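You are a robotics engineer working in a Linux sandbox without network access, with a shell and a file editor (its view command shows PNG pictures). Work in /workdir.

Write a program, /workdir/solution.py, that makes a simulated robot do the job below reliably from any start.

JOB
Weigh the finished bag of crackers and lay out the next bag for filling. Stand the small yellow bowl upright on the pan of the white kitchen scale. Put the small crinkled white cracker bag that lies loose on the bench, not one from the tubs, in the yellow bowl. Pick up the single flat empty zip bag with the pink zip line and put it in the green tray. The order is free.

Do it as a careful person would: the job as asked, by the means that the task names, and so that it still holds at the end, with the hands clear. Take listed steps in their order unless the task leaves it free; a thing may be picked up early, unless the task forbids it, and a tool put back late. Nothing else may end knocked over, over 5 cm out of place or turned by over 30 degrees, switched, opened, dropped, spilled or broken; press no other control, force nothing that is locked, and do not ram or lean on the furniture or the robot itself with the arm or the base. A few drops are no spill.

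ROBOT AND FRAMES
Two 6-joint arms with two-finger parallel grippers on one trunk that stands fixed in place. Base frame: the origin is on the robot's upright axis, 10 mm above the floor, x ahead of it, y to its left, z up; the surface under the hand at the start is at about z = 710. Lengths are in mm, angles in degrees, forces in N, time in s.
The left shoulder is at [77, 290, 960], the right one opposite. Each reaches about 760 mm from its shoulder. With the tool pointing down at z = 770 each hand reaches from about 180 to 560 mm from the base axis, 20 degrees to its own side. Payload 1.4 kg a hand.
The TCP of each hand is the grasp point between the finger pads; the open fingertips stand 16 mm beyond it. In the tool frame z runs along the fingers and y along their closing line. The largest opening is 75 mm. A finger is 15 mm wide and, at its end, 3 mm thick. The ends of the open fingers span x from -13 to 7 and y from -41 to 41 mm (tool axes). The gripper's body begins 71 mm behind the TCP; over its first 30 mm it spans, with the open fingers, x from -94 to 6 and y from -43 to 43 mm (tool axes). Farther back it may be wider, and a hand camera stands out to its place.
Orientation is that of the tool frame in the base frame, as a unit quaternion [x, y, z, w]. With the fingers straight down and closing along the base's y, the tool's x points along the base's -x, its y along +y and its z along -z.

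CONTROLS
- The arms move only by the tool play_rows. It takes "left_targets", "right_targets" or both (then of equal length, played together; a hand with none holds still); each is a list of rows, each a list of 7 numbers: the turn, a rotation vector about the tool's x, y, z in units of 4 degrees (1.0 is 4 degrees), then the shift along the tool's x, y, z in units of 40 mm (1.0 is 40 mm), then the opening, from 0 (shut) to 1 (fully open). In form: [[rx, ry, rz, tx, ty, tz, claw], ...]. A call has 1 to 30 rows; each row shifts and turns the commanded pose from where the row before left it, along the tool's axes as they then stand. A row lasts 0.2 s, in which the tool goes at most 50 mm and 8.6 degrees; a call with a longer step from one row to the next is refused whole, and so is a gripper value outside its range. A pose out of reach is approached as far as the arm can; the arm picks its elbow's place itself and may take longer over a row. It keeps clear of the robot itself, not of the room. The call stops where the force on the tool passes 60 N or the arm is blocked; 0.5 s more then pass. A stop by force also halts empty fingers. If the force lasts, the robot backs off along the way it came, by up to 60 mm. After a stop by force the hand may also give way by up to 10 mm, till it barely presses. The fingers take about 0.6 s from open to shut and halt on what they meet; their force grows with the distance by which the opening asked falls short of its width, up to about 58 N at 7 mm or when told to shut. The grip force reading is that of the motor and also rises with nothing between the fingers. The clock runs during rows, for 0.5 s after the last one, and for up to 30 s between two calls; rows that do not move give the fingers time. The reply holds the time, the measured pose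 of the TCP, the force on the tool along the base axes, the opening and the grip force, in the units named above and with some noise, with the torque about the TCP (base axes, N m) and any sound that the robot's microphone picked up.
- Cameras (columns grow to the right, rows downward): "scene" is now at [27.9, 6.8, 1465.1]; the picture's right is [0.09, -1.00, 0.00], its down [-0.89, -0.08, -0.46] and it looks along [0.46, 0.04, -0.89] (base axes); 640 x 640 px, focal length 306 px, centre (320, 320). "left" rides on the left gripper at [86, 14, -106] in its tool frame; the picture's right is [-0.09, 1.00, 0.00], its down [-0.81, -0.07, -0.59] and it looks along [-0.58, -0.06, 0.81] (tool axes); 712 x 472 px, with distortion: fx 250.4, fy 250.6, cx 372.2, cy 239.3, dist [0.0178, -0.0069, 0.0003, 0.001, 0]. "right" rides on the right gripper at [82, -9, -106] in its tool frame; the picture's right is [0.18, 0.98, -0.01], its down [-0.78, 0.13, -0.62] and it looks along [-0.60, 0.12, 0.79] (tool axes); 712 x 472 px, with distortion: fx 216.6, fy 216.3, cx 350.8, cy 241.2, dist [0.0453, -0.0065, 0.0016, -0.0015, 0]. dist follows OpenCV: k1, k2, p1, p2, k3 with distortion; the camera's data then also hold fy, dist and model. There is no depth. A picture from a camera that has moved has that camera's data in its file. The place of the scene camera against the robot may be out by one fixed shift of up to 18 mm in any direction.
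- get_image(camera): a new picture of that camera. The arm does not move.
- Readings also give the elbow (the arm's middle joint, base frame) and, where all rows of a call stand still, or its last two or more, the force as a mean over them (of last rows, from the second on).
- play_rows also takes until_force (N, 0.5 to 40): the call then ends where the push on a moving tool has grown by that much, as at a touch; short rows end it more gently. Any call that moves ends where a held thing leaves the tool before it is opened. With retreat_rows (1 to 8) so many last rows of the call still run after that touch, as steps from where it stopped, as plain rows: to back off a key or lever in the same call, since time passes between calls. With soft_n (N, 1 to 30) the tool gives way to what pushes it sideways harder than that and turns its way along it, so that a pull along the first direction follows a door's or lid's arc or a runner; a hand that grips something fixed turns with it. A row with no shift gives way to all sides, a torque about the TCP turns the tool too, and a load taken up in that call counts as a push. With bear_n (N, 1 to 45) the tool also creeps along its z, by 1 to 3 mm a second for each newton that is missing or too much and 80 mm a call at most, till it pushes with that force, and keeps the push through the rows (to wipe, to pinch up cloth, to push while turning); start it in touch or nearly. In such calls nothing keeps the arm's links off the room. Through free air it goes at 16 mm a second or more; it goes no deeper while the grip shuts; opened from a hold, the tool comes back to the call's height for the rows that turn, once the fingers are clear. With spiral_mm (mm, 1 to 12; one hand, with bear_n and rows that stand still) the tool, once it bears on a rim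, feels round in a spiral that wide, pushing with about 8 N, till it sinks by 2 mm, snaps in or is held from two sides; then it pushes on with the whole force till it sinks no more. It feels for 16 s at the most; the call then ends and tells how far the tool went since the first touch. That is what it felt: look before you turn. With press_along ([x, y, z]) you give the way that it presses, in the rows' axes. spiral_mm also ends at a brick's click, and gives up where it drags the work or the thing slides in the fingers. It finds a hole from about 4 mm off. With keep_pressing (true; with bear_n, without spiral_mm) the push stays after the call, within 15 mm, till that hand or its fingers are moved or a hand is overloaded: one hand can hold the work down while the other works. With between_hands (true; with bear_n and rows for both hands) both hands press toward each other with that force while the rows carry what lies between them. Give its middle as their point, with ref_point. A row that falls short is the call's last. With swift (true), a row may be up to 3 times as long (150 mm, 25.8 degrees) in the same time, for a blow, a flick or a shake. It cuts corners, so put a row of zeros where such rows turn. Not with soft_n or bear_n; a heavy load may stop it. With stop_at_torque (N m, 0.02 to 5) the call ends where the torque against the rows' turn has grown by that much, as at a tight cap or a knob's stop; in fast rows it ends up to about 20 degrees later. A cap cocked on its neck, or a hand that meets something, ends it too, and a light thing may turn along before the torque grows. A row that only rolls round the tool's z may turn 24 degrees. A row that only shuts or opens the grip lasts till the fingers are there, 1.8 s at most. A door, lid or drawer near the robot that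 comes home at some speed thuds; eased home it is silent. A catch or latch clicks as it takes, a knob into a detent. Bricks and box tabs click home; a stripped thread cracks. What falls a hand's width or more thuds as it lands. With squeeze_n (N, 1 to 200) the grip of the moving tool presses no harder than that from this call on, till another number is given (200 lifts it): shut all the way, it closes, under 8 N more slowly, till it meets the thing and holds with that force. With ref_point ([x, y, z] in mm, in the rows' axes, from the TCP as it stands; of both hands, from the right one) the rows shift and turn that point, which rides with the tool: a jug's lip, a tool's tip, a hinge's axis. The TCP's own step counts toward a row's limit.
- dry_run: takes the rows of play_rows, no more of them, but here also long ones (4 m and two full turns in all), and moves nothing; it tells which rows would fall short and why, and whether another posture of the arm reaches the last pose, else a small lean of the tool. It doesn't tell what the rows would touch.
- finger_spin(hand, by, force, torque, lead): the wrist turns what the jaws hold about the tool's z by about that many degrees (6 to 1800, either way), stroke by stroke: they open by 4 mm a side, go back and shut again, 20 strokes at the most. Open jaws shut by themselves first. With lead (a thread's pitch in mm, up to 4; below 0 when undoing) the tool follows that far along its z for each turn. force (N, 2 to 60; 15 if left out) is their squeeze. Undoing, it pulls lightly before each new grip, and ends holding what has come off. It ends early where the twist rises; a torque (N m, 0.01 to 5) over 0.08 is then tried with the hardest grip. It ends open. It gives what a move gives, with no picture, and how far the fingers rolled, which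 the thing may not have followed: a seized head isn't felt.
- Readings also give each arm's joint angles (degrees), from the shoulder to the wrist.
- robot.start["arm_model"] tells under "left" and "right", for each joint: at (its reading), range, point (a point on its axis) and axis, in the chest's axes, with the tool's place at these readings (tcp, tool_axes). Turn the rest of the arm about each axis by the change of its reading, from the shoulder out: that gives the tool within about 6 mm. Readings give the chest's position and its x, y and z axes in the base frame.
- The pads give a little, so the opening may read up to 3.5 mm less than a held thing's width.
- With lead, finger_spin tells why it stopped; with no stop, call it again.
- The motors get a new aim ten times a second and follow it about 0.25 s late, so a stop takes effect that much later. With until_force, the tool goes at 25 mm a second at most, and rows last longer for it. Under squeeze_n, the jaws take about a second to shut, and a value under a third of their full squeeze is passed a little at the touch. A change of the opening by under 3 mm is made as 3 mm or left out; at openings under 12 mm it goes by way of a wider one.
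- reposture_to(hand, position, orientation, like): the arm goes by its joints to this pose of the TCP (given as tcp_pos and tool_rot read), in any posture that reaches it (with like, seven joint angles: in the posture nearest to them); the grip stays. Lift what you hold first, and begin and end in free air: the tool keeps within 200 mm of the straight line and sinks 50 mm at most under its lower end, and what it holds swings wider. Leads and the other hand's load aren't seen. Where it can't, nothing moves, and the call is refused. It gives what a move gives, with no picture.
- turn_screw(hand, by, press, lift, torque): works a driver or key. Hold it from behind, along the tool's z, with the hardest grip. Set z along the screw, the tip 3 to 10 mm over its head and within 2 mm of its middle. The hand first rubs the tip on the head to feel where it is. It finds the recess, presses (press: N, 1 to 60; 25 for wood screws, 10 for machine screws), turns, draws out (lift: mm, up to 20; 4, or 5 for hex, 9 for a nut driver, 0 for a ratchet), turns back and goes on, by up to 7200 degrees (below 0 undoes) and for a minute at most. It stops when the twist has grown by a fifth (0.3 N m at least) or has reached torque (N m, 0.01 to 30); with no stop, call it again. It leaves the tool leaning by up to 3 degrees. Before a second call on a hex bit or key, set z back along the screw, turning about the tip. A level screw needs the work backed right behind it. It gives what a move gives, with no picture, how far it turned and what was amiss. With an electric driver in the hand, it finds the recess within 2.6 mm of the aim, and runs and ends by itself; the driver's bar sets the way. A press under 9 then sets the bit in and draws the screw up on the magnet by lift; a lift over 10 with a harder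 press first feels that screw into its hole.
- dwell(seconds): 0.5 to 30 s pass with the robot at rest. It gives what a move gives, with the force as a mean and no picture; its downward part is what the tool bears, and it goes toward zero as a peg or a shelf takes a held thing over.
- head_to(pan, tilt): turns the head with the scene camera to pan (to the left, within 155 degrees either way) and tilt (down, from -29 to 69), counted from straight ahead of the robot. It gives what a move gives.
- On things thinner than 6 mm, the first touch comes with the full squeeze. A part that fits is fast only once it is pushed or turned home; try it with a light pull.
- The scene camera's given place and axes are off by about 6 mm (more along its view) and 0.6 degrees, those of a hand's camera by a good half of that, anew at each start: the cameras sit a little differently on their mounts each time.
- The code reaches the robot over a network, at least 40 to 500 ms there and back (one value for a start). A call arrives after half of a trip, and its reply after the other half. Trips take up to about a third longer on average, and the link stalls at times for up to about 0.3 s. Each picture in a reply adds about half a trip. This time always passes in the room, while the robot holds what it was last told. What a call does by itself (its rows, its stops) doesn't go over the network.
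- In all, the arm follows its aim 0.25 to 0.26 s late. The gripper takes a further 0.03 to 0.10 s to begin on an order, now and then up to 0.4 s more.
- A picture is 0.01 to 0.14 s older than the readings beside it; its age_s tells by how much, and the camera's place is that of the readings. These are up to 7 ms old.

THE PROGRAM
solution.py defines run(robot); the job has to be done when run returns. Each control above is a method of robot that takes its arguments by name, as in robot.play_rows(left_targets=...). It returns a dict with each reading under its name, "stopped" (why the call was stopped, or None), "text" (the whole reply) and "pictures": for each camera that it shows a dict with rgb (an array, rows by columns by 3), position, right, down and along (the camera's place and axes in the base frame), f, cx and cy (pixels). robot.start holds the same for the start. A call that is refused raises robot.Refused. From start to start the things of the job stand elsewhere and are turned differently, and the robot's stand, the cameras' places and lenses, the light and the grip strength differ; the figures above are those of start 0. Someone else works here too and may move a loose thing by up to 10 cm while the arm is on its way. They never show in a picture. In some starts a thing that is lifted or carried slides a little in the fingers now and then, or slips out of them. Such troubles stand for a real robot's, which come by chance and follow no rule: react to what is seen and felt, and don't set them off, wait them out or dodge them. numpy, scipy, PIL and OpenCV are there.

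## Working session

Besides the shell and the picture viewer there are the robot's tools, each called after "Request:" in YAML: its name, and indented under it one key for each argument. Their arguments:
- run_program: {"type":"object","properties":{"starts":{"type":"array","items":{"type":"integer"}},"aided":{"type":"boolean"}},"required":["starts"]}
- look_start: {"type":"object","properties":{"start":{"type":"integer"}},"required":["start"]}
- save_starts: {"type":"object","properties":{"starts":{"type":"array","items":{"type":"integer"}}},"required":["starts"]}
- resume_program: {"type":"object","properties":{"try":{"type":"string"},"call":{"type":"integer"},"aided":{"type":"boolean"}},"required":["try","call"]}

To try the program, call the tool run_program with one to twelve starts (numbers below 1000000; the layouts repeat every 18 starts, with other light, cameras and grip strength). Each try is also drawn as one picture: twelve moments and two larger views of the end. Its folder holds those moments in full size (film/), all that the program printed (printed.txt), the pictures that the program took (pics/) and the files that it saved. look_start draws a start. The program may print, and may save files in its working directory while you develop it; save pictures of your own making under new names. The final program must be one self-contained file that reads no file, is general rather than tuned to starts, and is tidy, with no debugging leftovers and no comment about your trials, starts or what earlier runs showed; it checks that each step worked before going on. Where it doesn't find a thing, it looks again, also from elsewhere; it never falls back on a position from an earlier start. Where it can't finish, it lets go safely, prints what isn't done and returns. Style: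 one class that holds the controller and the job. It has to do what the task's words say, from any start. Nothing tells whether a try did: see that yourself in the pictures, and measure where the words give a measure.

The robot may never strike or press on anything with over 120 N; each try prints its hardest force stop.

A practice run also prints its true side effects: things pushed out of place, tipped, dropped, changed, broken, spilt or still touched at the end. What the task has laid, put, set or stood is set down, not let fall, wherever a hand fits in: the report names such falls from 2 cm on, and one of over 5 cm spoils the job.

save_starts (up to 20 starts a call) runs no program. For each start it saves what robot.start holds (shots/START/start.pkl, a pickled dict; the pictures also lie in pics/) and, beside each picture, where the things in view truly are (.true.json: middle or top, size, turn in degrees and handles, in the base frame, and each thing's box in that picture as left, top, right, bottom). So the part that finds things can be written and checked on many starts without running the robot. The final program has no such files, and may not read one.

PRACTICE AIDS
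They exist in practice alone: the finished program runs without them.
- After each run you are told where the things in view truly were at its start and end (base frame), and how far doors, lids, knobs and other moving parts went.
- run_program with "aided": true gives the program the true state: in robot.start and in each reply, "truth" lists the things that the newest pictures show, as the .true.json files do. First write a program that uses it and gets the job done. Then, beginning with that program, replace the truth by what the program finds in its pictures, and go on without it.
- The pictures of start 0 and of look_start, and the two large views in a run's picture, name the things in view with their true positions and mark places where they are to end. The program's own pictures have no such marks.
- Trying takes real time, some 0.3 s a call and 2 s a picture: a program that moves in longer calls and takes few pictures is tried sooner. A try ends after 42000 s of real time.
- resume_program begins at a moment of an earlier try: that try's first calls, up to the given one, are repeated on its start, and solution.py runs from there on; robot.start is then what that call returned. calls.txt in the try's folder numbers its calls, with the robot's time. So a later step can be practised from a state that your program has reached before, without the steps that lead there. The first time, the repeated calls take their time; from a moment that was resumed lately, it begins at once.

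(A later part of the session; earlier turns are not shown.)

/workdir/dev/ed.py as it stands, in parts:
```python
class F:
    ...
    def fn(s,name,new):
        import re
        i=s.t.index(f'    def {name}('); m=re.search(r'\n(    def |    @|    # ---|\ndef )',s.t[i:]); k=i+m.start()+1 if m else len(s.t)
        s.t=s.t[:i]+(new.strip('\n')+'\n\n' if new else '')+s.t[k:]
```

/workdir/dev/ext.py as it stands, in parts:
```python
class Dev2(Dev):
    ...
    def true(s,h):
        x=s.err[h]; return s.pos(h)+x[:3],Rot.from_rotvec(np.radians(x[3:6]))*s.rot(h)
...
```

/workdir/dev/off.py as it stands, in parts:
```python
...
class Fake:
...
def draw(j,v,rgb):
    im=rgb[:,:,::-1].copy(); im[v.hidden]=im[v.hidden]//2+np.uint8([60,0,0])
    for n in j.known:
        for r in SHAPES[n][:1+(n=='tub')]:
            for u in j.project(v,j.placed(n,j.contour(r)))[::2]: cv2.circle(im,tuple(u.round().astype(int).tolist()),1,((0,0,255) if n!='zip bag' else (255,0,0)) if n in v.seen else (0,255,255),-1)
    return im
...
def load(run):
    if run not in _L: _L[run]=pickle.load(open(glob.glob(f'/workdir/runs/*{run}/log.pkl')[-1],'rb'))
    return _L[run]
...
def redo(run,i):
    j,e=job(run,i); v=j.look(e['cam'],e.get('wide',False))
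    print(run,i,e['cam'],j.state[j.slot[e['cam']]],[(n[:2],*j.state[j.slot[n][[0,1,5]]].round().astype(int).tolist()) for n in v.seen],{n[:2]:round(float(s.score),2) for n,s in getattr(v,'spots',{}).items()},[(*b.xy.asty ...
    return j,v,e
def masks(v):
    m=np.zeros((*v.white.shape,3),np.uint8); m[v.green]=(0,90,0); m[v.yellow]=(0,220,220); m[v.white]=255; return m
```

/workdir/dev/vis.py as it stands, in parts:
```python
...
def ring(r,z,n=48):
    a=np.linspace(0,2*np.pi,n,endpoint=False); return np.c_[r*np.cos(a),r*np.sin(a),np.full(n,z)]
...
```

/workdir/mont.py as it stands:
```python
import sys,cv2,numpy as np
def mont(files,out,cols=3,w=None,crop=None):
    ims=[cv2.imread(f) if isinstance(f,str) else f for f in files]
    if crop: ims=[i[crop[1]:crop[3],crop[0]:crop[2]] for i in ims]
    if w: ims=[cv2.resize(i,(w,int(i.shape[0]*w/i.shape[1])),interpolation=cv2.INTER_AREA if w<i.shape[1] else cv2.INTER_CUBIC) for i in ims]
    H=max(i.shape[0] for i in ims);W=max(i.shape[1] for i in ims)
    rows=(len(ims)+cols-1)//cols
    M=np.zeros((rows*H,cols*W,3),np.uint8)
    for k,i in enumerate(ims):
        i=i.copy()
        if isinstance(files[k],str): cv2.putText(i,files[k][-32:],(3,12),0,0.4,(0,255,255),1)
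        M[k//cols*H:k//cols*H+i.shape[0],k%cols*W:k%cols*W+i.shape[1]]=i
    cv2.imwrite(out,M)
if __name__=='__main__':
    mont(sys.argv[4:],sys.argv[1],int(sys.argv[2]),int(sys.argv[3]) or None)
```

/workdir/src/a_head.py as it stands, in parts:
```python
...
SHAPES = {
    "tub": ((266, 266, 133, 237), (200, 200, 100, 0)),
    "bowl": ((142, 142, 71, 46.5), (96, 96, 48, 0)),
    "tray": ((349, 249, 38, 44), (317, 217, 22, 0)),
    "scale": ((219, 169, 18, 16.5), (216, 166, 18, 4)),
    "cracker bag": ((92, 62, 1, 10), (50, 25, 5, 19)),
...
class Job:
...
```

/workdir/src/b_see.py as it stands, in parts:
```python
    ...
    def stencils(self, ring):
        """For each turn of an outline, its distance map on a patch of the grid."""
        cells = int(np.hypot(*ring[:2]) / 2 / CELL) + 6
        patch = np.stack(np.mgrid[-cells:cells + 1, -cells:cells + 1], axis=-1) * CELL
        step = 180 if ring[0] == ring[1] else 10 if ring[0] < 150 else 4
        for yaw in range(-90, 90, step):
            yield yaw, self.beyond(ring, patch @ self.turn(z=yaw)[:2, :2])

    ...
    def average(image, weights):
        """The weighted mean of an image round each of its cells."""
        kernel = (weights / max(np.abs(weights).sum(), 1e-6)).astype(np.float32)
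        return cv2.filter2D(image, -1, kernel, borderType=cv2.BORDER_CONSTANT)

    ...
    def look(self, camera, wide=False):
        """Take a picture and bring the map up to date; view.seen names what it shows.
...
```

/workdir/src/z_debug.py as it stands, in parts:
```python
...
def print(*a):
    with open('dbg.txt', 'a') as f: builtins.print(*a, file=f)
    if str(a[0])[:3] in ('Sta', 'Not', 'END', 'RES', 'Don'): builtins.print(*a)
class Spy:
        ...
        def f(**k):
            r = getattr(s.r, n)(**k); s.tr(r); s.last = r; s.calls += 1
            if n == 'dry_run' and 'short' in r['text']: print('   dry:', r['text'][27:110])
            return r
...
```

```bash
cd /workdir && cat src/d_job.py && cat src/z_debug.py
```

```text
    # --------------------------------------------------------------- the steps

    def approach(self, name):
        """Bring an open hand to just over a thing, following it if it has been moved."""
        grip = self.plan(name, SIDES)
        hand, heights = grip.hand, [HOVER, CLOSE]
        for _ in range(8):
            self.gap[hand] = grip.gap
            pos, rot = self.grip_pose(grip)
            self.travel(hand, pos - heights[0] * rot[:, 2], rot, within=heights[0] / 8)
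            if name not in self.look(hand).seen:
                raise RuntimeError(f"the {name} is not where it was")
            new_pos, new_rot = self.grip_pose(grip)
            if self.cramped(grip):
                self.rise(hand, HOVER + FINGERTIP)
                grip, heights = self.plan(name, [hand]), [HOVER, CLOSE]
            elif np.linalg.norm(new_pos - pos) > 14 or np.linalg.norm(self.degrees(new_rot @ rot.T)) > 8:
                self.rise(hand, HOVER + FINGERTIP)
                heights = [HOVER, CLOSE]
            elif heights.pop(0) == CLOSE:
                return grip
        raise RuntimeError(f"the {name} does not keep still")

    def slide(self, grip):
        """Draw a flat bag into the open under the fingertips."""
        pos, rot = self.grip_pose(grip)
        way = self.way_out(grip.name)
        self.move(grip.hand, pos + 5 * UP, rot, step=8, within=2)
        self.press(grip.hand, 6 if self.slid else 3, pos + way, rot, grip.gap)
        self.slid = True
        self.state[self.slot[grip.name][:2]] += way[:2]

    def pinch(self, grip):
        """Pinch up a fold of the zip bag.

        If only one fingertip bears on the film, it pushes the bag away under the other one;
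        that one is then tilted down for the next try.
        """
        hand = grip.hand
        for force in (7, 9, 11, 11):
            pos, rot = self.grip_pose(grip)
            self.move(hand, pos + 5 * UP, rot, step=8, within=1.5, rounds=4)
            self.press(hand, force, pos, rot, 0)
            if self.reading[f"{hand}_finger_gap"] > LEAST_HOLD:
                return
            missed, self.gap[hand] = self.pose(hand)[0], grip.gap
            self.move(hand, missed - CLOSE * rot[:, 2], rot, step=8, within=4)
            if grip.name not in self.look(hand).seen:
                break
            pushed = (self.grip_pose(grip)[0] - missed) @ rot[:, 1]
            grip.axes = grip.axes @ self.turn(x=np.clip(pushed / 3, -2.5, 2.5))
            if self.cramped(grip):
                break
        raise RuntimeError(f"the {grip.name} could not be pinched")

    def take(self, grip):
        """Grip a thing, lift it a little and see that it came along."""
        name, hand = grip.name, grip.hand
        if name == "zip bag":
            self.pinch(grip)
        else:
            self.move(hand, *self.grip_pose(grip), step=8, within=2, rounds=4)
        self.handled.add(name)
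        self.load, grip.home = grip, self.frame(name)[0]
        if name == "cracker bag":
            self.fingers(hand, CRACKER_GAP, stages=3)
        elif name == "bowl":
            self.fingers(hand, 0, squeeze=25)
        if name in BAGS:
            self.cov[self.slot[name][6:], self.slot[name][6:]] += 10 ** 2
            self.rough[name] = 3.0
        self.rise(hand, grip.offset[2] + 28, step=8)
        self.check_load()

    def in_fingers(self, view):
        """Whether the load is held well. The cracker bag is too soft to feel, so it is seen."""
        if self.load.name != "cracker bag":
            return self.reading[f"{self.load.hand}_finger_gap"] > LEAST_HOLD
        pos, rot = self.pose(self.load.hand)
        patch = np.array(list(product(range(-25, 1, 5), range(-15, 16, 5), [8])))
        pixels = self.project(view, pos + patch @ rot.T).T[::-1]
        return map_coordinates(view.white.view(np.uint8), pixels, order=0).mean() > 0.4

    def check_load(self):
        view = self.look(self.load.hand)
        if not self.in_fingers(view):
            raise RuntimeError(f"the {self.load.name} is not held")
        if self.holds("bowl"):
            self.follow_bowl(view)

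    def best_put(self):
        """The pose that sets the load down, and the first pose on the way there."""
        grip = self.load
        cost, pos, rots = self.puts(grip, self.pose(grip.hand)[1], self.endings(grip.name))
        for k in np.argsort(cost)[:min(12, np.isfinite(cost).sum())]:
            poses = self.route(grip.hand, pos[k] + CARRY[grip.name] * UP, rots[k], then=[(pos[k], rots[k])])
            if poses:
                return pos[k], rots[k], poses[0]
        raise RuntimeError(f"there is no clear way to the {GOALS[grip.name]}")

    def carry(self):
        """Take the load low over the bench to its goal, looking again on the way."""
        name, hand = self.load.name, self.load.hand
        level = self.endings(name)[1][0, 2] - self.state[0]
        self.rise(hand, level + self.load.offset[2] + CARRY[name], step=10)
        for _ in range(12):
            self.look("scene")
            self.check_load()
            pos, rot, goal = self.best_put()
            here = self.pose(hand)
            left = max(np.linalg.norm(pos[:2] - here[0][:2]), 2 * np.linalg.norm(self.degrees(rot @ here[1].T)))
            if left < 14:
                return pos, rot
            stop, turned = self.between(here, goal, 1 + int(left / 130))[0]
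            self.move(hand, np.r_[stop[:2], goal[0][2]], turned, step=20, within=6)
        raise RuntimeError(f"the {GOALS[name]} does not keep still")

    def put(self, pos, rot):
        """Lower the load till it rests, open the fingers and draw them back along themselves."""
        name, hand = self.load.name, self.load.hand
        self.move(hand, pos + CARRY[name] / 2 * UP, rot, step=10, within=5, rounds=3)
        self.move(hand, pos, rot, step=6, within=4, rounds=2)
        if name == "zip bag" and self.off_bench(pos) < 35:
            self.press(hand, 5, pos, rot, DROP_GAP[name])  # the opening fingers smooth the fold out again
        self.release()

    def release(self):
        """Open the fingers and draw them back along themselves."""
        name, hand = self.load.name, self.load.hand
        self.carry_along()
        foot = self.frame(name)[0]
        self.assume(name, [*foot[:2], self.rest_height(name, foot), 0, 0], [15, 15, 1, 1, 1])
        self.load = None
        self.fingers(hand, DROP_GAP[name], stages=4)
        pos, rot = self.pose(hand)
        self.move(hand, pos - 45 * rot[:, 2], rot, step=8, within=12)

    def let_go(self):
        """Set down what a hand may still hold, at the first free place on the way it came."""
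        if not self.load:
            return
        grip = self.load
        held = self.in_fingers(self.look(grip.hand))
        if held or grip.name == "cracker bag":
            foot = self.held_frame()[0]
            pos, rot = self.pose(grip.hand)
            for place in np.linspace(foot, grip.home, 12):
                if all(self.outside(other, place) > 65 for other in self.known - {grip.name}):
                    break
            pos = pos + (place - foot) * [1, 1, 0]
            self.move(grip.hand, pos, rot, step=15)
            # A bag that has slipped may hang at the fingertips or lie under them.
            drop = foot[2] - grip.home[2] - (2 if held else 22)
            self.move(grip.hand, pos - drop * UP, rot, step=8, within=5, rounds=2)
        self.release()

    # ----------------------------------------------------------------- the job

    def survey(self):
        """Look at the bench with the hands out of the way; returns what was seen."""
        for hand in SIDES:
            self.park(hand)
        seen = set(self.look("scene", wide=True).seen)
        for hand, x, y, yaw in (("right", 390, -150, 10), ("left", 370, 230, -10), ("right", 420, -320, -10)):
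            if len(seen) == len(SHAPES):
                break
            self.gap[hand] = FULL_GAP
            self.travel(hand, np.array([x, y, self.state[0] + 250]), self.tool(yaw), within=30)
            seen.update(self.look(hand, wide=True).seen)
            self.park(hand)
        return seen

    def in_place(self, name):
        foot = self.frame(name)[0]
        if name == "bowl":
            return np.linalg.norm(foot[:2] - self.pan()[:2]) < 22
        return self.outside(GOALS[name], foot) < -40

    def work(self):
        self.reading = self.robot.head_to(pan=0, tilt=64)
        for hand in SIDES:
            first = self.picture(hand)
            self.park(hand)
            self.calibrate(hand, [first, self.picture(hand)])
        tries, undone = dict.fromkeys(GOALS, 0), list(GOALS)
        for _ in range(20):
            try:
                self.let_go()
                seen = self.survey()
                undone = [name for name in GOALS if not ({name, GOALS[name]} <= seen and self.in_place(name))]
                ready = [name for name in undone if {name, GOALS[name]} <= seen and tries[name] < 6]
                if not ready:
                    break
                name = min(ready, key=lambda other: tries[other] // 3)
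                tries[name] += 1
                grip = self.approach(name)
                if grip.slide:
                    self.slide(grip)
                else:
                    self.take(grip)
                    self.put(*self.carry())
            except (RuntimeError, self.robot.Refused) as trouble:
                print(f"Starting over: {trouble}")
        for name in undone:
            print(f"Not done: the {name} is not seen at the {GOALS[name]}.")


def run(robot):
    Job(robot).work()


import pickle, time
np.set_printoptions(precision=1, suppress=True, linewidth=200)
TN = {'bowl': 'small yellow bowl', 'scale': 'kitchen scale', 'cracker bag': 'fresh cracker bag', 'zip bag': 'empty zip bag', 'tray': 'green tray'}
import builtins
def print(*a):
    with open('dbg.txt', 'a') as f: builtins.print(*a, file=f)
    if str(a[0])[:3] in ('Sta', 'Not', 'END', 'RES', 'Don'): builtins.print(*a)
class Spy:
    def __init__(s, robot):
        s.r = robot; s.start = robot.start; s.Refused = robot.Refused; s.truth = {}; s.tr(robot.start); s.calls = 0
    def tr(s, r):
        for o in r.get('truth', []): s.truth[o['name']] = o
    def __getattr__(s, n):
        def f(**k):
            r = getattr(s.r, n)(**k); s.tr(r); s.last = r; s.calls += 1
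            if n == 'dry_run' and 'short' in r['text']: print('   dry:', r['text'][27:110])
            return r
        return f
class Dbg(Job):
    n = 0
    def __init__(s, r): super().__init__(r); s.log = []
    def ypr(s, R):
        e = Rotation.from_matrix(R @ s.turn(y=180)).as_euler('ZXY', degrees=True); return np.array([e[0], -e[2], -e[1]]).round(0)
    def look(s, camera, wide=False):
        import copy
        pre = {k: copy.deepcopy(v) for k, v in s.__dict__.items() if k not in ('robot', 'log', 'reading')}
        v = super().look(camera, wide); pic = s.robot.last['pictures'][camera]
        s.log.append(dict(cam=camera, wide=wide, pic=pic, pre=pre, read={k: x for k, x in s.reading.items() if k not in ('pictures', 'truth', 'text')}, truth=dict(s.robot.truth)))
        im = pic['rgb'][:, :, ::-1].copy()
        cv2.drawContours(im, cv2.findContours(v.hidden.astype(np.uint8), cv2.RETR_LIST, cv2.CHAIN_APPROX_SIMPLE)[0], -1, (120, 60, 0), 1)
        for n in s.known:
            for u in s.project(v, s.placed(n, s.contour(SHAPES[n][0])))[::2]:
                cv2.circle(im, tuple(u.round().astype(int).tolist()), 1, ((0, 0, 255) if n != 'zip bag' else (255, 0, 0)) if n in v.seen else (0, 255, 255), -1)
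        if camera == 'scene': im = cv2.resize(im[110:428, 80:560], (712, 472))
        cv2.putText(im, f'{s.n} {camera}', (3, 20), 0, .7, (0, 255, 255), 2); cv2.imwrite(f'v{s.n:03d}.jpg', im)
        t = f"{s.reading['time']:.0f} LOOK {s.n} {camera} z{s.state[0]:.0f} e{s.state[s.slot[camera]]}"
        for n in v.seen:
            x = s.state[s.slot[n]]; t += f" {n[:2]}({x[0]:.0f},{x[1]:.0f},{x[5]:.0f}" + (f" h{x[2]:.0f} t{x[3]:.0f},{x[4]:.0f}" if abs(x[2:5]).max() > 2 else '') + ')'
        print(t); s.n += 1
        return v
    def move(s, hand, pos, rot, *a, **k):
        c = s.robot.calls
        try: super().move(hand, pos, rot, *a, **k)
        finally:
            p, R = s.pose(hand); print(f"  mv {hand[0]} {(pos - s.state[0] * UP).round(0)} {s.ypr(rot)} x{s.robot.calls - c} err {p - pos} {s.degrees(R @ rot.T)} F{np.round(s.reading[hand + '_wrist_force'])} g{s.reading[hand + '_finger_gap']}")
    def press(s, hand, *a, **k):
        p = s.pose(hand)[0]; super().press(hand, *a, **k); print('  press', a[0], a[3], s.ypr(a[2]), s.pose(hand)[0] - p, 'z', (s.pose(hand)[0][2] - s.state[0]).round(1), s.ypr(s.pose(hand)[1]), s.reading[hand + '_wrist_force'], 'g', s.reading[hand + '_finger_gap'])
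    def follow_bowl(s, v):
        super().follow_bowl(v); print('  bowl', s.state[s.slot['bowl'][:5]], 'off', s.load.offset)

    def fingers(s, hand, gap, *a, **k):
        super().fingers(hand, gap, *a, **k); print('  fingers', gap, s.reading[hand + '_finger_gap'], s.reading[hand + '_grasp_force'])
    def plan(s, name, hands, *a, **k):
        t = time.time(); g = super().plan(name, hands, *a, **k); p, R = s.grip_pose(g)
        print(f'PLAN {name} {"SLIDE " * g.slide}{g.hand} cost {g.cost:.1f} off {g.offset} ypr {s.ypr(R)} loc {s.ypr(g.axes)}', {n[:2]: int(r[0]) for n, r in s.room(g.hand, p[None], R[None], g.gap).items() if r[0] < 60}, f'{time.time() - t:.1f}s'); return g
    def calibrate(s, hand, v):
        super().calibrate(hand, v); print('MOUNT', hand, s.mount[hand])
def run(robot):
    j = Dbg(Spy(robot))
    try: j.work()
    finally:
        print('END time', j.reading['time'], 'calls', j.robot.calls); pickle.dump(j.log, open('log.pkl', 'wb'))
```

```bash
cd /workdir && sed -n 215,248p src/b_see.py; cat dev/off.py; cat dev/sm.sh; cut -c1-220 runs/020_start23/dbg.txt | grep -v '  mv' | sed -n 1,70p
```

```text
    def match_colour(self, ring, inner, outer):
        """Score maps for an outline filled with a colour and surrounded by another."""
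        scores = {}
        for yaw, depth in self.stencils(ring):
            inside = (depth < 0) & (depth > (-18 if ring[0] == ring[1] else -40))
            fill = self.average(inner, inside).clip(0)
            if ring[0] > 100:  # a large thing is known by half of it
                fill /= self.average(np.abs(inner), inside).clip(0.5)
            scores[yaw] = fill * self.average(outer, (depth > 4) & (depth < 15)).clip(0)
        return scores

    def evidence(self, view, colour, unseen, height, excused=False, ground=1.0):
        """From above: what speaks for a thing's inside, and what for its surroundings."""
        inner = np.where(unseen, 0, np.where(colour, 1, np.where(excused, 0, -1)))
        outer = np.where(unseen, 0.6, np.where(colour, -1, ground))
        return self.from_above(view, inner, height), self.from_above(view, outer - 0.6, height) + 0.6

    def match_outline(self, view, name, colour, unseen):
        """Score maps for a rim that shows as an edge round a field of about one colour."""
        ring = SHAPES[name][0]
        shade = cv2.GaussianBlur(self.from_above(view, view.shade, ring[3]), (0, 0), 0.8)
        seen = cv2.erode(self.from_above(view, ~unseen, ring[3]), np.ones((7, 7)))
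        slope = np.gradient(shade, axis=0) + 1j * np.gradient(shade, axis=1)
        field = (slope ** 2).sum(2)
        field = (seen * field / (np.abs(field) + 0.05 ** 2)).astype(np.complex64)
        fill = self.from_above(view, np.where(colour | unseen, 0, -1), ring[3]) + 1
        scores = {}
        for yaw, depth in self.stencils(ring):
            normal = np.gradient(depth, CELL, axis=0) + 1j * np.gradient(depth, CELL, axis=1)
            rim = np.exp(-0.5 * ((depth + 1) / 3) ** 2) * normal ** 2
            rim /= np.abs(rim).sum()
            edge = sum(self.average(part(field).copy(), part(rim)) * np.abs(part(rim)).sum()
                       for part in (np.real, np.imag))
import sys; sys.path[:0]=['/workdir','/workdir/dev']
import pickle,glob,time,numpy as np,cv2
from mont import mont
exec(''.join(open(f'/workdir/src/{n}.py').read() for n in('a_head','b_see','c_move','d_job')))
np.set_printoptions(precision=1,suppress=True,linewidth=200)
def truth(T):
    o={}
    for k,n in(('bowl','small yellow bowl'),('scale','kitchen scale'),('cracker bag','fresh cracker bag')): o[k]=np.array([*T[n]['centre'][:2],T[n].get('yaw',0)+90])
    C=np.array(T['empty zip bag']['own_corners']); e=C[2]+C[3]-C[0]-C[1]; o['zip bag']=np.array([*C.mean(0)[:2],np.degrees(np.arctan2(e[1],e[0]))])
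    t=T['green tray']; o['tray']=np.array([*t.get('top',t.get('centre'))[:2],t.get('yaw',0)])
    return o,T['small yellow bowl']['foot_top_z'][0]
class Fake:
    def __init__(s,L): s.start=L[0]['read']
    def get_image(s,camera): return {'pictures':{camera:s.e['pic']}}
def draw(j,v,rgb):
    im=rgb[:,:,::-1].copy(); im[v.hidden]=im[v.hidden]//2+np.uint8([60,0,0])
    for n in j.known:
        for r in SHAPES[n][:1+(n=='tub')]:
            for u in j.project(v,j.placed(n,j.contour(r)))[::2]: cv2.circle(im,tuple(u.round().astype(int).tolist()),1,((0,0,255) if n!='zip bag' else (255,0,0)) if n in v.seen else (0,255,255),-1)
    return im
def replay(f,cb):
    L=pickle.load(open(f,'rb'))['log']; r=Fake(L); j=Job(r)
    for i,e in enumerate(L):
        r.e=e; j.reading=e['read']; v=j.look(e['cam']); cb(j,v,e,i,L)
import copy
def truth_fit(j,v,T,z):
    k=copy.copy(j); k.state=j.state.copy(); c=k.slot[v.camera]
    names=[n for n in T if n!='tray']; ref=[n for n in v.seen if n in names]
    if ref: k.state[c[:2]]+=np.mean([T[n][:2]-k.state[k.slot[n][:2]] for n in ref],0)
    k.state[c[2]]+=z-k.state[0]; k.state[0]=z
    for n in T: k.state[k.slot[n]]=[*T[n][:2],0,0,0,T[n][2],0,0]
    for span in(10,7,5,3,3,3):
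        cover={n:k.silhouette(v,n,1) for n in list(T)+['tub']}; H=np.diag([.003]*3+[.03]*3); g=-H@k.state[c]
        for n in names:
            fo=k.edges(v,n,np.any([v.hidden]+[cover[o] for o in cover if o!=n and n!='bowl'],0),span)
            if len(fo[0])<5: continue
            m=k.misfit(v,n,*fo); J=np.zeros((len(m),6))
            for a,i in enumerate(c):
                k.state[i]+=.01; J[:,a]=(k.misfit(v,n,*fo)-m)/.01; k.state[i]-=.01
            w=1/(1+(m/span*4)**2); H+=J.T*w@J; g-=J.T*w@m
        k.state[c]+=np.linalg.solve(H,g)
    return k
_L={}
def load(run):
    if run not in _L: _L[run]=pickle.load(open(glob.glob(f'/workdir/runs/*{run}/log.pkl')[-1],'rb'))
    return _L[run]
def job(run,i):
    L=load(run); e=L[i]; r=Fake(L); r.e=e; j=Job(r); j.__dict__.update(copy.deepcopy(e['pre'])); j.reading=e['read']; return j,e
def redo(run,i):
    j,e=job(run,i); v=j.look(e['cam'],e.get('wide',False))
    print(run,i,e['cam'],j.state[j.slot[e['cam']]],[(n[:2],*j.state[j.slot[n][[0,1,5]]].round().astype(int).tolist()) for n in v.seen],{n[:2]:round(float(s.score),2) for n,s in getattr(v,'spots',{}).items()},[(*b.xy.astype(int).tolist(),b.yaw,round(float(b.score),2),round(float(b.pink),3)) for b in v.bags])
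    return j,v,e
def masks(v):
    m=np.zeros((*v.white.shape,3),np.uint8); m[v.green]=(0,90,0); m[v.yellow]=(0,220,220); m[v.white]=255; return m
# summary of a batch
for d in /workdir/runs/$1_*; do echo "== $d"; grep -E "^(PLAN|Start|Not|END|Trace|[A-Za-z]*Error)|${2:-XXXX}" $d/dbg.txt | cut -c1-${3:-150}; echo "dry fails $(grep -c dry: $d/dbg.txt)"; done
MOUNT left [-1.  -2.4  3. ]
MOUNT right [ 0.  -5.6  1. ]
8 LOOK 0 scene z716 e[ 0.7  1.9 -0.6 -0.3 -0.   0.1] bo(347,204,-88) tu(700,93,-90) sc(551,263,-45) tr(620,-284,-49) cr(406,-9,-0) zi(509,-95,78)
PLAN cracker bag left cost 0.6 off [ 0.   0.  19.1] ypr [-0. 12.  0.] loc [-0. 12. -0.] {'cr': 6} 1.9s
15 LOOK 1 left z724 e[-0.8 -1.1 -2.3 -1.4 -2.6  1.9] bo(350,206,-87) sc(553,266,-45) cr(407,-5,-1) zi(510,-91,78)
20 LOOK 2 left z724 e[-1.4 -2.3 -3.6 -1.2 -2.9  1.5] sc(553,266,-45) cr(407,-5,-1) zi(510,-90,78)
  fingers 44.0 44.1 0.6
28 LOOK 3 left z724 e[-1.5 -2.3 -3.4 -1.1 -2.9  1.7] sc(554,266,-45)
30 LOOK 4 scene z724 e[ 1.5  2.5  1.5 -0.  -0.3 -0. ] bo(350,206,-86) tu(702,95,-90) tr(620,-279,-49) zi(510,-90,78)
30 LOOK 5 left z724 e[-2.5 -1.5 -2.6 -1.2 -2.8  1.5] bo(350,206,-84) sc(553,266,-45)
37 LOOK 6 scene z724 e[ 1.4  2.5  1.5 -0.  -0.3 -0. ] bo(350,206,-84) tu(701,95,-90) tr(619,-279,-49) zi(510,-91,78)
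37 LOOK 7 left z725 e[ 0.6  1.3 -3.  -0.9 -3.5  1.4] bo(349,205,-82) sc(554,266,-45) zi(510,-90,78)
42 LOOK 8 scene z725 e[-0.4  1.3 -0.6 -0.  -0.5  0.1] tu(701,96,-90) tr(621,-278,-49) zi(510,-90,78)
42 LOOK 9 left z725 e[ 1.9  1.7 -0.8  0.2 -3.3  1.8] bo(349,205,-83) zi(511,-90,78)
  fingers 64.0 64.1 0.2
62 LOOK 10 scene z725 e[-0.4  1.7 -0.9 -0.1 -0.5  0.2] bo(349,205,-81) tu(701,96,-90) sc(553,266,-45) tr(621,-278,-49) cr(354,209,0 h9 t0,0) zi(511,-90,78)
PLAN bowl left cost 1.4 off [-63.   0.  40.] ypr [ 9.  0. 30.] loc [90.  0. 30.] {'sc': 54, 'bo': -12, 'cr': 21} 1.9s
67 LOOK 11 left z725 e[ 1.8  1.9 -1.1  0.2 -3.4  1.8] sc(553,266,-45) cr(363,184,0 h9 t0,0) zi(555,-132,160 h4 t0,0)
Starting over: the bowl is not where it was
71 LOOK 12 scene z725 e[-0.4  2.1 -0.8 -0.1 -0.5  0.2] bo(349,205,-78) tu(701,97,-90) sc(553,266,-45) tr(622,-278,-49) cr(354,206,0 h9 t0,0) zi(511,-91,78)
PLAN bowl left cost 1.1 off [-63.   0.  40.] ypr [12.  0. 30.] loc [90.  0. 30.] {'tr': 56, 'sc': 58, 'bo': -12, 'cr': 24} 1.9s
76 LOOK 13 left z725 e[ 1.8  1.9 -1.5  0.1 -3.4  1.8] sc(553,266,-45) cr(363,186,0 h9 t0,0) zi(561,-129,-10 h4 t0,0)
Starting over: the bowl is not where it was
80 LOOK 14 scene z725 e[-0.3  2.4 -0.7 -0.2 -0.5  0.2] bo(349,205,-76) tu(701,97,-90) sc(552,266,-45) tr(622,-278,-49) cr(354,206,0 h9 t0,0) zi(511,-91,-102)
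PLAN bowl left cost 1.1 off [-63.   0.  40.] ypr [14.  0. 30.] loc [90.  0. 30.] {'tr': 52, 'bo': -12, 'cr': 23} 2.0s
84 LOOK 15 left z725 e[ 1.5  2.  -2.   1.5 -2.2  1.6] sc(552,266,-45) cr(365,186,0 h9 t0,0) zi(544,-105,-191)
Starting over: the bowl is not where it was
88 LOOK 16 scene z725 e[-0.3  2.7 -0.7 -0.2 -0.5  0.2] bo(349,205,-73) tu(700,97,-90) sc(552,266,-45) tr(622,-279,-49) cr(354,206,0 h9 t0,0) zi(511,-91,-282)
PLAN zip bag SLIDE right cost 1.8 off [-1.7  1.9 17.6] ypr [30. 26. -0.] loc [-48.  26.  -0.] {'be': 43, 'tr': 20} 4.1s
96 LOOK 17 right z727 e[ 0.9  3.  -2.3  0.5  0.5 -1.8] sc(552,264,-45) zi(510,-93,-282)
99 LOOK 18 right z727 e[ 0.9  2.7 -2.4  0.4  0.5 -2. ] sc(552,264,-45) zi(510,-93,-282)
  press 3 0.0 [30. 26.  0.] [-24.6  67.6  -6.8] z 15.4 [28. 33.  2.] [3.8, -1.0, 7.1] g 0.0
118 LOOK 19 scene z727 e[-1.2  1.9  1.2 -0.2 -0.5  0.1] bo(348,204,-72) tu(700,95,-90) sc(552,264,-45) tr(621,-281,-49) cr(351,206,0 h9 t0,0) zi(451,-40,-282)
PLAN zip bag right cost 3.0 off [ 0.   0.8 17.7] ypr [-12.  20.   0.] loc [-90.  20.  -0.] {'be': 56} 3.7s
126 LOOK 20 right z727 e[ 1.9  3.3 -3.8  0.9 -0.1 -1.8] sc(552,264,-45) zi(451,-40,-282)
129 LOOK 21 right z727 e[ 1.1  4.6 -3.5  0.8 -0.  -1.6] sc(552,264,-45) zi(451,-40,-282)
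  press 7 0 [-12.  20.   0.] [ 7.3  3.7 -6. ] z 15.0 [-12.  21.  -1.] [-3.6, -3.4, 10.3] g 1.4
144 LOOK 22 right z727 e[ 1.2  4.6 -3.6  0.5  0.  -1.8] sc(552,264,-45)
147 LOOK 23 scene z727 e[-1.3  2.1  1.1 -0.3 -0.5  0.1] bo(348,204,-70) tu(700,95,-90) sc(552,264,-45) cr(351,206,0 h9 t0,0)
147 LOOK 24 right z727 e[ 1.   5.  -3.6  0.5 -0.1 -1.8] sc(552,264,-45)
154 LOOK 25 scene z727 e[-1.3  2.3  1.  -0.3 -0.5  0.1] bo(348,204,-69) tu(700,95,-90) sc(552,264,-45) cr(351,206,0 h9 t0,0)
154 LOOK 26 right z727 e[ 0.9  5.  -3.6  0.5 -0.  -1.9]
160 LOOK 27 scene z727 e[-1.3  2.4  1.1 -0.3 -0.5  0.1] bo(348,204,-69) tu(700,95,-90) sc(552,264,-45) tr(622,-281,-49) cr(351,206,0 h9 t0,0)
160 LOOK 28 right z727 e[ 0.9  5.  -3.6  0.5 -0.  -1.9]
  press 5 50.0 [-0. 20. -0.] [ 10.4   1.3 -10.5] z 18.0 [ 0. 22. -0.] [-3.0, 0.1, 8.0] g 50.2
  fingers 50.0 50.2 0.0
194 LOOK 29 scene z727 e[-1.3  2.6  1.1 -0.3 -0.5  0.1] bo(348,204,-68) tu(700,95,-90) sc(552,264,-45) tr(622,-281,-49) cr(351,206,0 h9 t0,0) zi(570,-258,100 h4 t0,0)
PLAN bowl left cost 1.1 off [-60.9  16.3  40. ] ypr [ 7.  0. 29.] loc [75.  0. 30.] {'sc': 52, 'bo': -12, 'cr': 23} 2.7s
200 LOOK 30 left z726 e[ 0.6  2.1 -1.   4.8 -1.4  1.1] bo(348,203,-67) sc(552,264,-45) cr(350,200,0 h9 t0,0) zi(549,-255,110 h4 t0,0)
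204 LOOK 31 left z726 e[-1.1  6.8  0.7  4.8 -0.7  1.3] bo(348,204,-67) cr(352,199,0 h9 t0,0)
  fingers 0 8.7 29.1
211 LOOK 32 left z726 e[-1.1  6.8  0.7  4.8 -0.7  1.3] cr(343,202,20 h31 t0,0)
  bowl [346.8 201.3  19.6   0.9   4.9] off [-60.7  15.8  40.6]
213 LOOK 33 scene z726 e[-1.   2.6  1.4 -0.3 -0.5  0.2] tu(700,95,-90) sc(552,264,-45) tr(622,-281,-49) cr(349,204,10 h45 t0,0) zi(567,-264,100 h4 t0,0)
213 LOOK 34 left z726 e[-1.1  6.8  0.7  4.8 -0.7  1.3] cr(336,195,30 h45 t0,0)
  bowl [345.4 201.8  34.8   1.1   4.8] off [-60.4  15.5  41.1]
219 LOOK 35 scene z726 e[-1.   2.6  1.4 -0.3 -0.5  0.2] tu(700,95,-90) sc(552,264,-45) tr(622,-281,-49) zi(567,-264,100 h4 t0,0)
219 LOOK 36 left z726 e[-1.1  6.8  0.7  4.8 -0.7  1.3]
  bowl [445.2 239.7  40.    1.6   1.9] off [-60.1  15.4  41.5]
225 LOOK 37 scene z726 e[-1.   2.6  1.4 -0.3 -0.5  0.2] tu(700,95,-90) sc(552,264,-45) tr(622,-281,-49) zi(567,-264,100 h4 t0,0)
225 LOOK 38 left z726 e[-0.7  5.  -4.3  3.8 -0.5  0.5] sc(552,264,-45)
  bowl [536.6 275.7  32.8   0.1   0.5] off [-59.9  15.4  41.7]
  fingers 32.0 32.2 0.0
239 LOOK 39 scene z726 e[-1.   2.8  1.4 -0.4 -0.5  0.2] bo(537,279,-77 h18 t0,-0) tu(700,95,-90) sc(551,264,-45) tr(622,-281,-49) cr(543,281,20 h27 t0,0) zi(567,-264,100 h4 t0,0)
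END time 239.4 calls 156
```

```bash
cd /workdir && cat > tmp/q1.py <<'E'
import sys; sys.path.insert(0,'dev')
from off import *
ims=[]
for i in (11,15,30):
    j,v,e=redo('020_start23',i); ims+= [draw(j,v,e['pic']['rgb']),masks(v)]
cv2.imwrite('tmp/a.png',np.vstack([np.hstack(ims[k:k+2]) for k in (0,2,4)]))
E
python3 tmp/q1.py
```

```text
020_start23 11 left [ 1.8  1.9 -1.1  0.2 -3.4  1.8] [('sc', 553, 266, -45), ('cr', 363, 184, 0), ('zi', 555, -132, 160)] {'bo': 0.26, 'sc': 0.36} [(372, 171, 0, 0.75, 0.01), (555, -132, -20, 0.46, 0.051), (534, -150, -80, 0.2, 0.053)]
020_start23 15 left [ 1.5  2.  -2.   1.5 -2.2  1.6] [('sc', 552, 266, -45), ('cr', 365, 186, 0), ('zi', 544, -105, -191)] {'bo': 0.26, 'sc': 0.38} [(375, 174, 0, 0.76, 0.01), (558, -129, -10, 0.47, 0.059), (537, -150, -80, 0.23, 0.06)]
020_start23 30 left [ 0.6  2.1 -1.   4.8 -1.4  1.1] [('bo', 348, 203, -67), ('sc', 552, 264, -45), ('cr', 350, 200, 0), ('zi', 549, -255, 110)] {'bo': 0.88, 'sc': 0.34} [(357, 189, 0, 0.92, 0.009), (549, -255, -70, 0.39, 0.014)]
```

View /workdir/tmp/a.png

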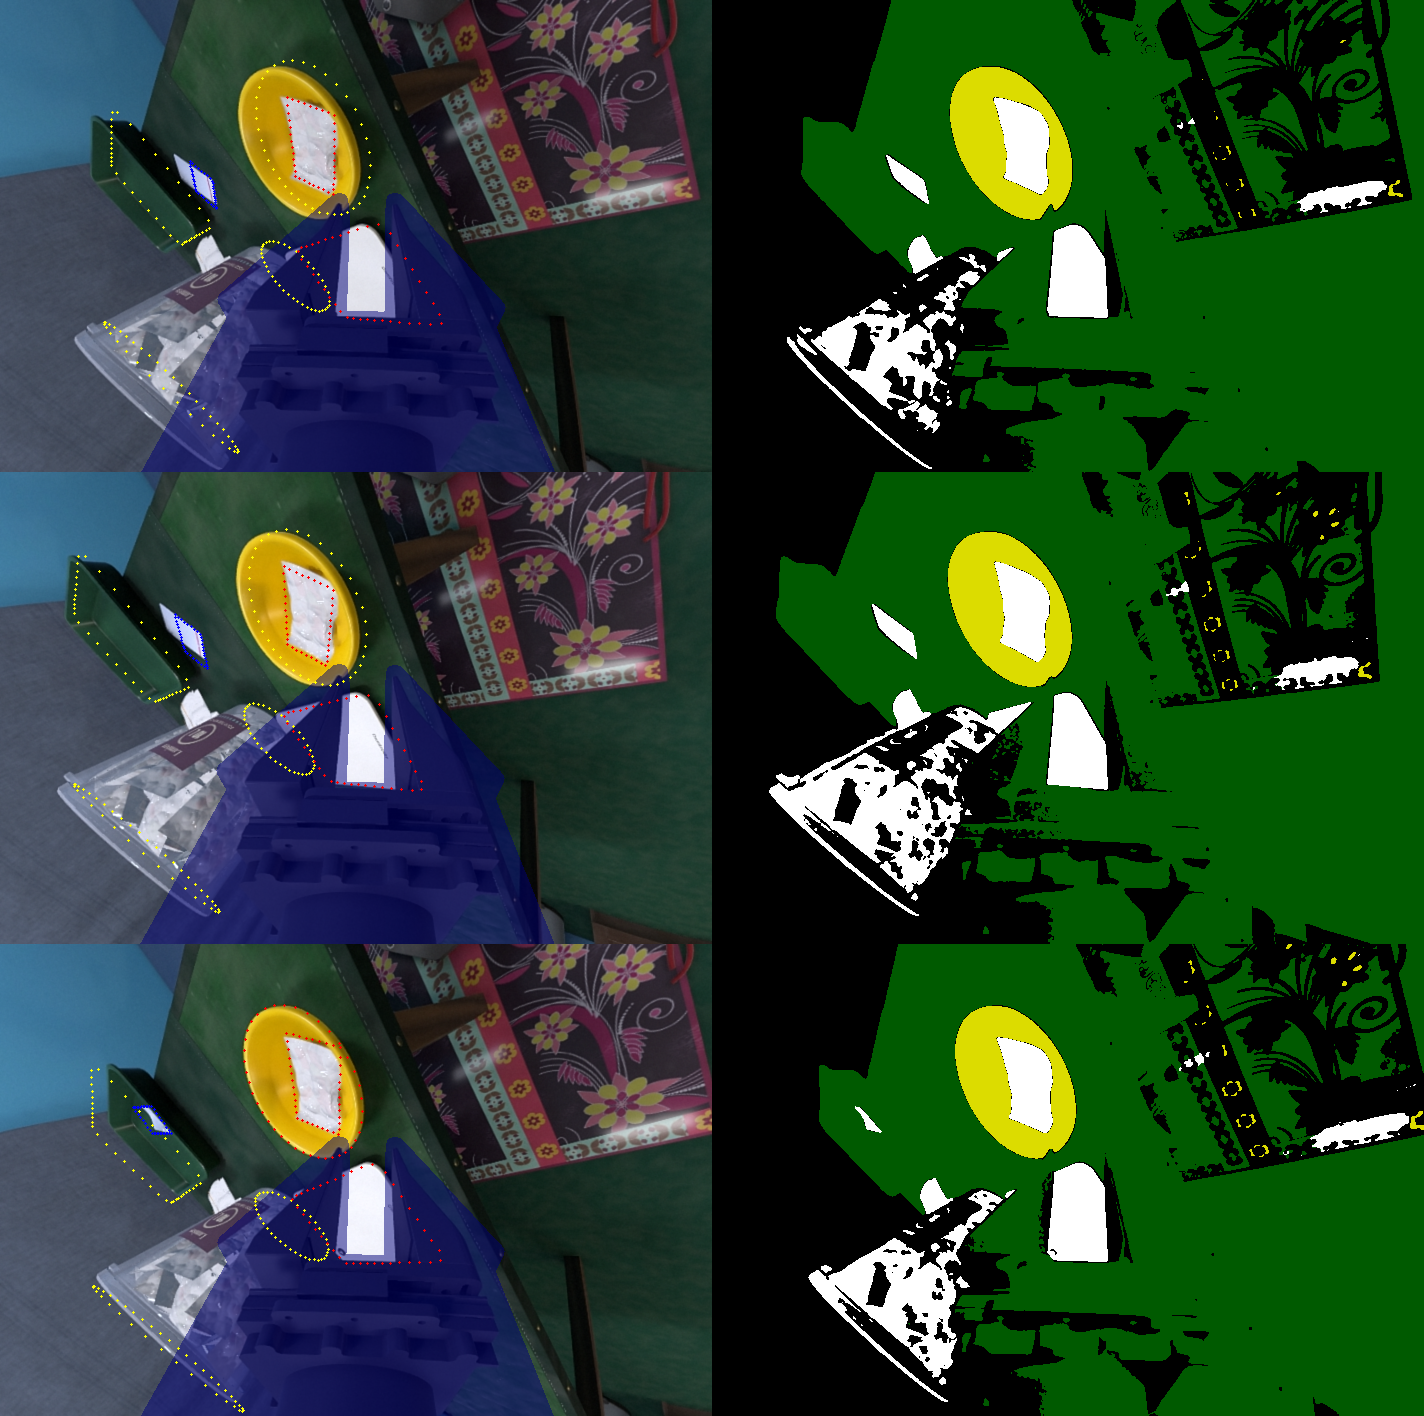

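```bash
cd /workdir && sed -n 203,214p src/b_see.py; cat tmp/p1.py; cat dev/ed.py
```

```text
            return np.full_like(away, 0.75 * view.wide)
        length, width = SHAPES[name][0][:2]
        twist = abs((yaw - self.state[self.slot[name][5]] + 90) % 180 - 90) * (length != width)
        near = view.wide | (away < (65 if name in BAGS else 170))
        return near * np.interp(np.hypot(away, twist), (0, 25, 55, 150, 200), (1, 0.95, 0.65, 0.6, 0.5))

    @staticmethod
    def best_place(scores, weights):
        """The best cell of a set of weighted score maps, one for each yaw."""
        yaw = max(scores, key=lambda key: (scores[key] * weights[key]).max())
        cell = np.unravel_index((scores[yaw] * weights[yaw]).argmax(), GRID.shape[:2])
        return SimpleNamespace(score=scores[yaw][cell], weight=weights[yaw][cell], xy=GRID[cell], yaw=yaw)
import sys; sys.path[:0]=['/workdir/dev']
from off import *
def ypr(s,R): e = Rotation.from_matrix(R @ s.turn(y=180)).as_euler('ZXY', degrees=True); return np.array([e[0], -e[2], -e[1]]).round(0)
Job.reaches=lambda *a:True
for f in sorted(glob.glob('runs/013_*/log.pkl'))+glob.glob('runs/005_start[047]/log.pkl'):
    L=pickle.load(open(f,'rb'))['log']; e=L[0]; r=Fake(L); r.e=e; j=Job(r); j.reading=e['read']; v=j.look('scene'); t=time.time()
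    s=f"{f[-10:-8]} {len(v.seen)} tub{v.spots['tub'].score:.2f} pan{j.pan()[:2]-j.frame('scale')[0][:2]}"
    for n in GOALS:
        try: g=j.plan(n,SIDES); c,p,R=j.puts(g,j.grip_pose(g)[1],j.endings(n)); s+=f" |{g.hand[0]} {g.cost:.1f} {ypr(j,j.grip_pose(g)[1])}>{ypr(j,R[c.argmin()])[:2]}"
        except Trouble: s+=' |none'
    print(s.replace('. ',' ').replace('.]',']'),f'{time.time()-t:.1f}')
class F:
    def __init__(s,n): s.p=f'/workdir/src/{n}.py'; s.t=open(s.p).read()
    def __enter__(s): return s
    def __exit__(s,e,*a):
        if e is None: open(s.p,'w').write(s.t)
    def rep(s,a,b):
        assert a in s.t,a; s.t=s.t.replace(a,b)
    def fn(s,name,new):
        import re
        i=s.t.index(f'    def {name}('); m=re.search(r'\n(    def |    @|    # ---|\ndef )',s.t[i:]); k=i+m.start()+1 if m else len(s.t)
        s.t=s.t[:i]+(new.strip('\n')+'\n\n' if new else '')+s.t[k:]
```

```bash
cd /workdir && python3 - <<'E'
import sys; sys.path.insert(0,'dev')
from ed import F
with F('b_see') as f:
    f.fn('match_colour','''
    def match_colour(self, ring, inner, outer):
        """Score maps for an outline filled with a colour and surrounded by another."""
        deep, wide = (18, 32) if ring[0] == ring[1] else (40, 15)
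        scores = {}
        for yaw, depth in self.stencils(ring):
            inside = (depth < 0) & (depth > -deep)
            fill = self.average(inner, inside).clip(0)
            if ring[0] > 100:  # a large thing is known by half of it
                fill /= self.average(np.abs(inner), inside).clip(0.5)
            scores[yaw] = fill * self.average(outer, (depth > 4) & (depth < wide)).clip(0)
        return scores
''')
E
cat > tmp/q1.py <<'E'
import sys; sys.path.insert(0,'dev')
from off import *
for i in (11,13,15,30,31,39,0,9): j,v,e=redo('020_start23',i)
E
python3 tmp/q1.py | cut -c1-260
cat > tmp/mc.py <<'E'
import sys; sys.path.insert(0,'/workdir/dev')
from off import *
Job.reaches=lambda *a:True
rng=np.random.default_rng(int(sys.argv[1]))
def base(k):
    S=pickle.load(open(f'/workdir/shots/{k}/start.pkl','rb'))
    r=Fake([{'read':S}]); r.e={'pic':S['pictures']['scene']}; j=Job(r); v=j.look('scene',True)
    import json
    T={o['name']:o for f in glob.glob(f'/workdir/shots/{k}/pics/*.true.json') for o in (lambda d: d if isinstance(d,list) else d['things'])(json.load(open(f)))}
    return j,v,T
for k in range(int(sys.argv[2]),int(sys.argv[3])):
    j,v,T=base(k)
    print(k,sorted(set(SHAPES)-set(v.seen)),list(T)[:0],flush=True)
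E
python3 tmp/mc.py 0 0 18 2>&1 | tail -20
```

```text
020_start23 11 left [-1.   5.8 -8.8  2.4 -2.5  1.6] [('bo', 349, 205, -80), ('sc', 553, 266, -45), ('cr', 352, 201, 0), ('zi', 510, -90, 78)] {'bo': 0.85, 'sc': 0.3} [(360, 189, 0, 0.92, 0.009), (504, -81, 80, 0.85, 0.05)]
020_start23 13 left [-0.8  5.2 -9.3  2.4 -2.6  1.6] [('bo', 349, 205, -77), ('sc', 553, 266, -45), ('cr', 351, 203, 0), ('zi', 511, -90, 78)] {'bo': 0.85, 'sc': 0.35} [(360, 192, 0, 0.91, 0.01), (504, -81, 80, 0.85, 0.057)]
020_start23 15 left [-0.8  5.2 -9.4  2.3 -2.5  1.7] [('bo', 349, 205, -75), ('sc', 552, 266, -45), ('cr', 351, 202, 0), ('zi', 511, -91, -102)] {'bo': 0.85, 'sc': 0.36} [(360, 192, 0, 0.93, 0.011), (492, -66, 80, 0.63, 0.059)]
020_start23 30 left [ 0.6  2.1 -1.   4.8 -1.4  1.1] [('bo', 348, 203, -67), ('sc', 552, 264, -45), ('cr', 350, 200, 0), ('zi', 549, -255, 110)] {'bo': 0.88, 'sc': 0.34} [(357, 189, 0, 0.92, 0.009), (549, -255, -70, 0.39, 0.015)]
020_start23 31 left [-1.1  6.8  0.7  4.8 -0.7  1.3] [('bo', 348, 204, -67), ('cr', 352, 199, 0)] {'bo': 0.7, 'sc': 0.16} [(363, 186, 0, 0.71, 0.011)]
020_start23 39 scene [-1.   2.8  1.4 -0.4 -0.5  0.2] [('bo', 537, 279, -77), ('tu', 700, 95, -90), ('sc', 551, 264, -45), ('tr', 622, -281, -49), ('cr', 543, 281, 20), ('zi', 567, -264, 100)] {'bo': 0.85, 'tu': 0.47, 'sc': 0.8, 'tr': 0.59} [(567, -264, -80, 0.
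020_start23 0 scene [ 0.7  1.9 -0.6 -0.3 -0.   0.1] [('bo', 347, 204, -88), ('tu', 700, 93, -90), ('sc', 551, 263, -45), ('tr', 620, -284, -49), ('cr', 406, -9, 0), ('zi', 509, -95, 78)] {'bo': 1.0, 'tu': 0.48, 'sc': 0.88, 'tr': 0.7} [(408, -6, 0, 0.96, 0.009)
020_start23 9 left [ 1.9  1.7 -0.8  0.2 -3.3  1.8] [('bo', 349, 205, -83), ('zi', 511, -90, 78)] {'bo': 0.46, 'sc': 0.25} [(507, -93, 80, 0.96, 0.097)]
0 ['scale', 'tray'] []
1 [] []
2 ['scale'] []
3 ['scale', 'zip bag'] []
4 ['scale', 'zip bag'] []
5 ['scale', 'tray'] []
6 ['scale'] []
7 ['cracker bag', 'scale', 'tray', 'zip bag'] []
8 ['scale', 'zip bag'] []
9 ['scale', 'zip bag'] []
10 ['tray'] []
11 [] []
12 [] []
13 ['scale', 'tray'] []
14 ['scale'] []
15 ['scale', 'tray'] []
16 ['scale'] []
17 [] []
```

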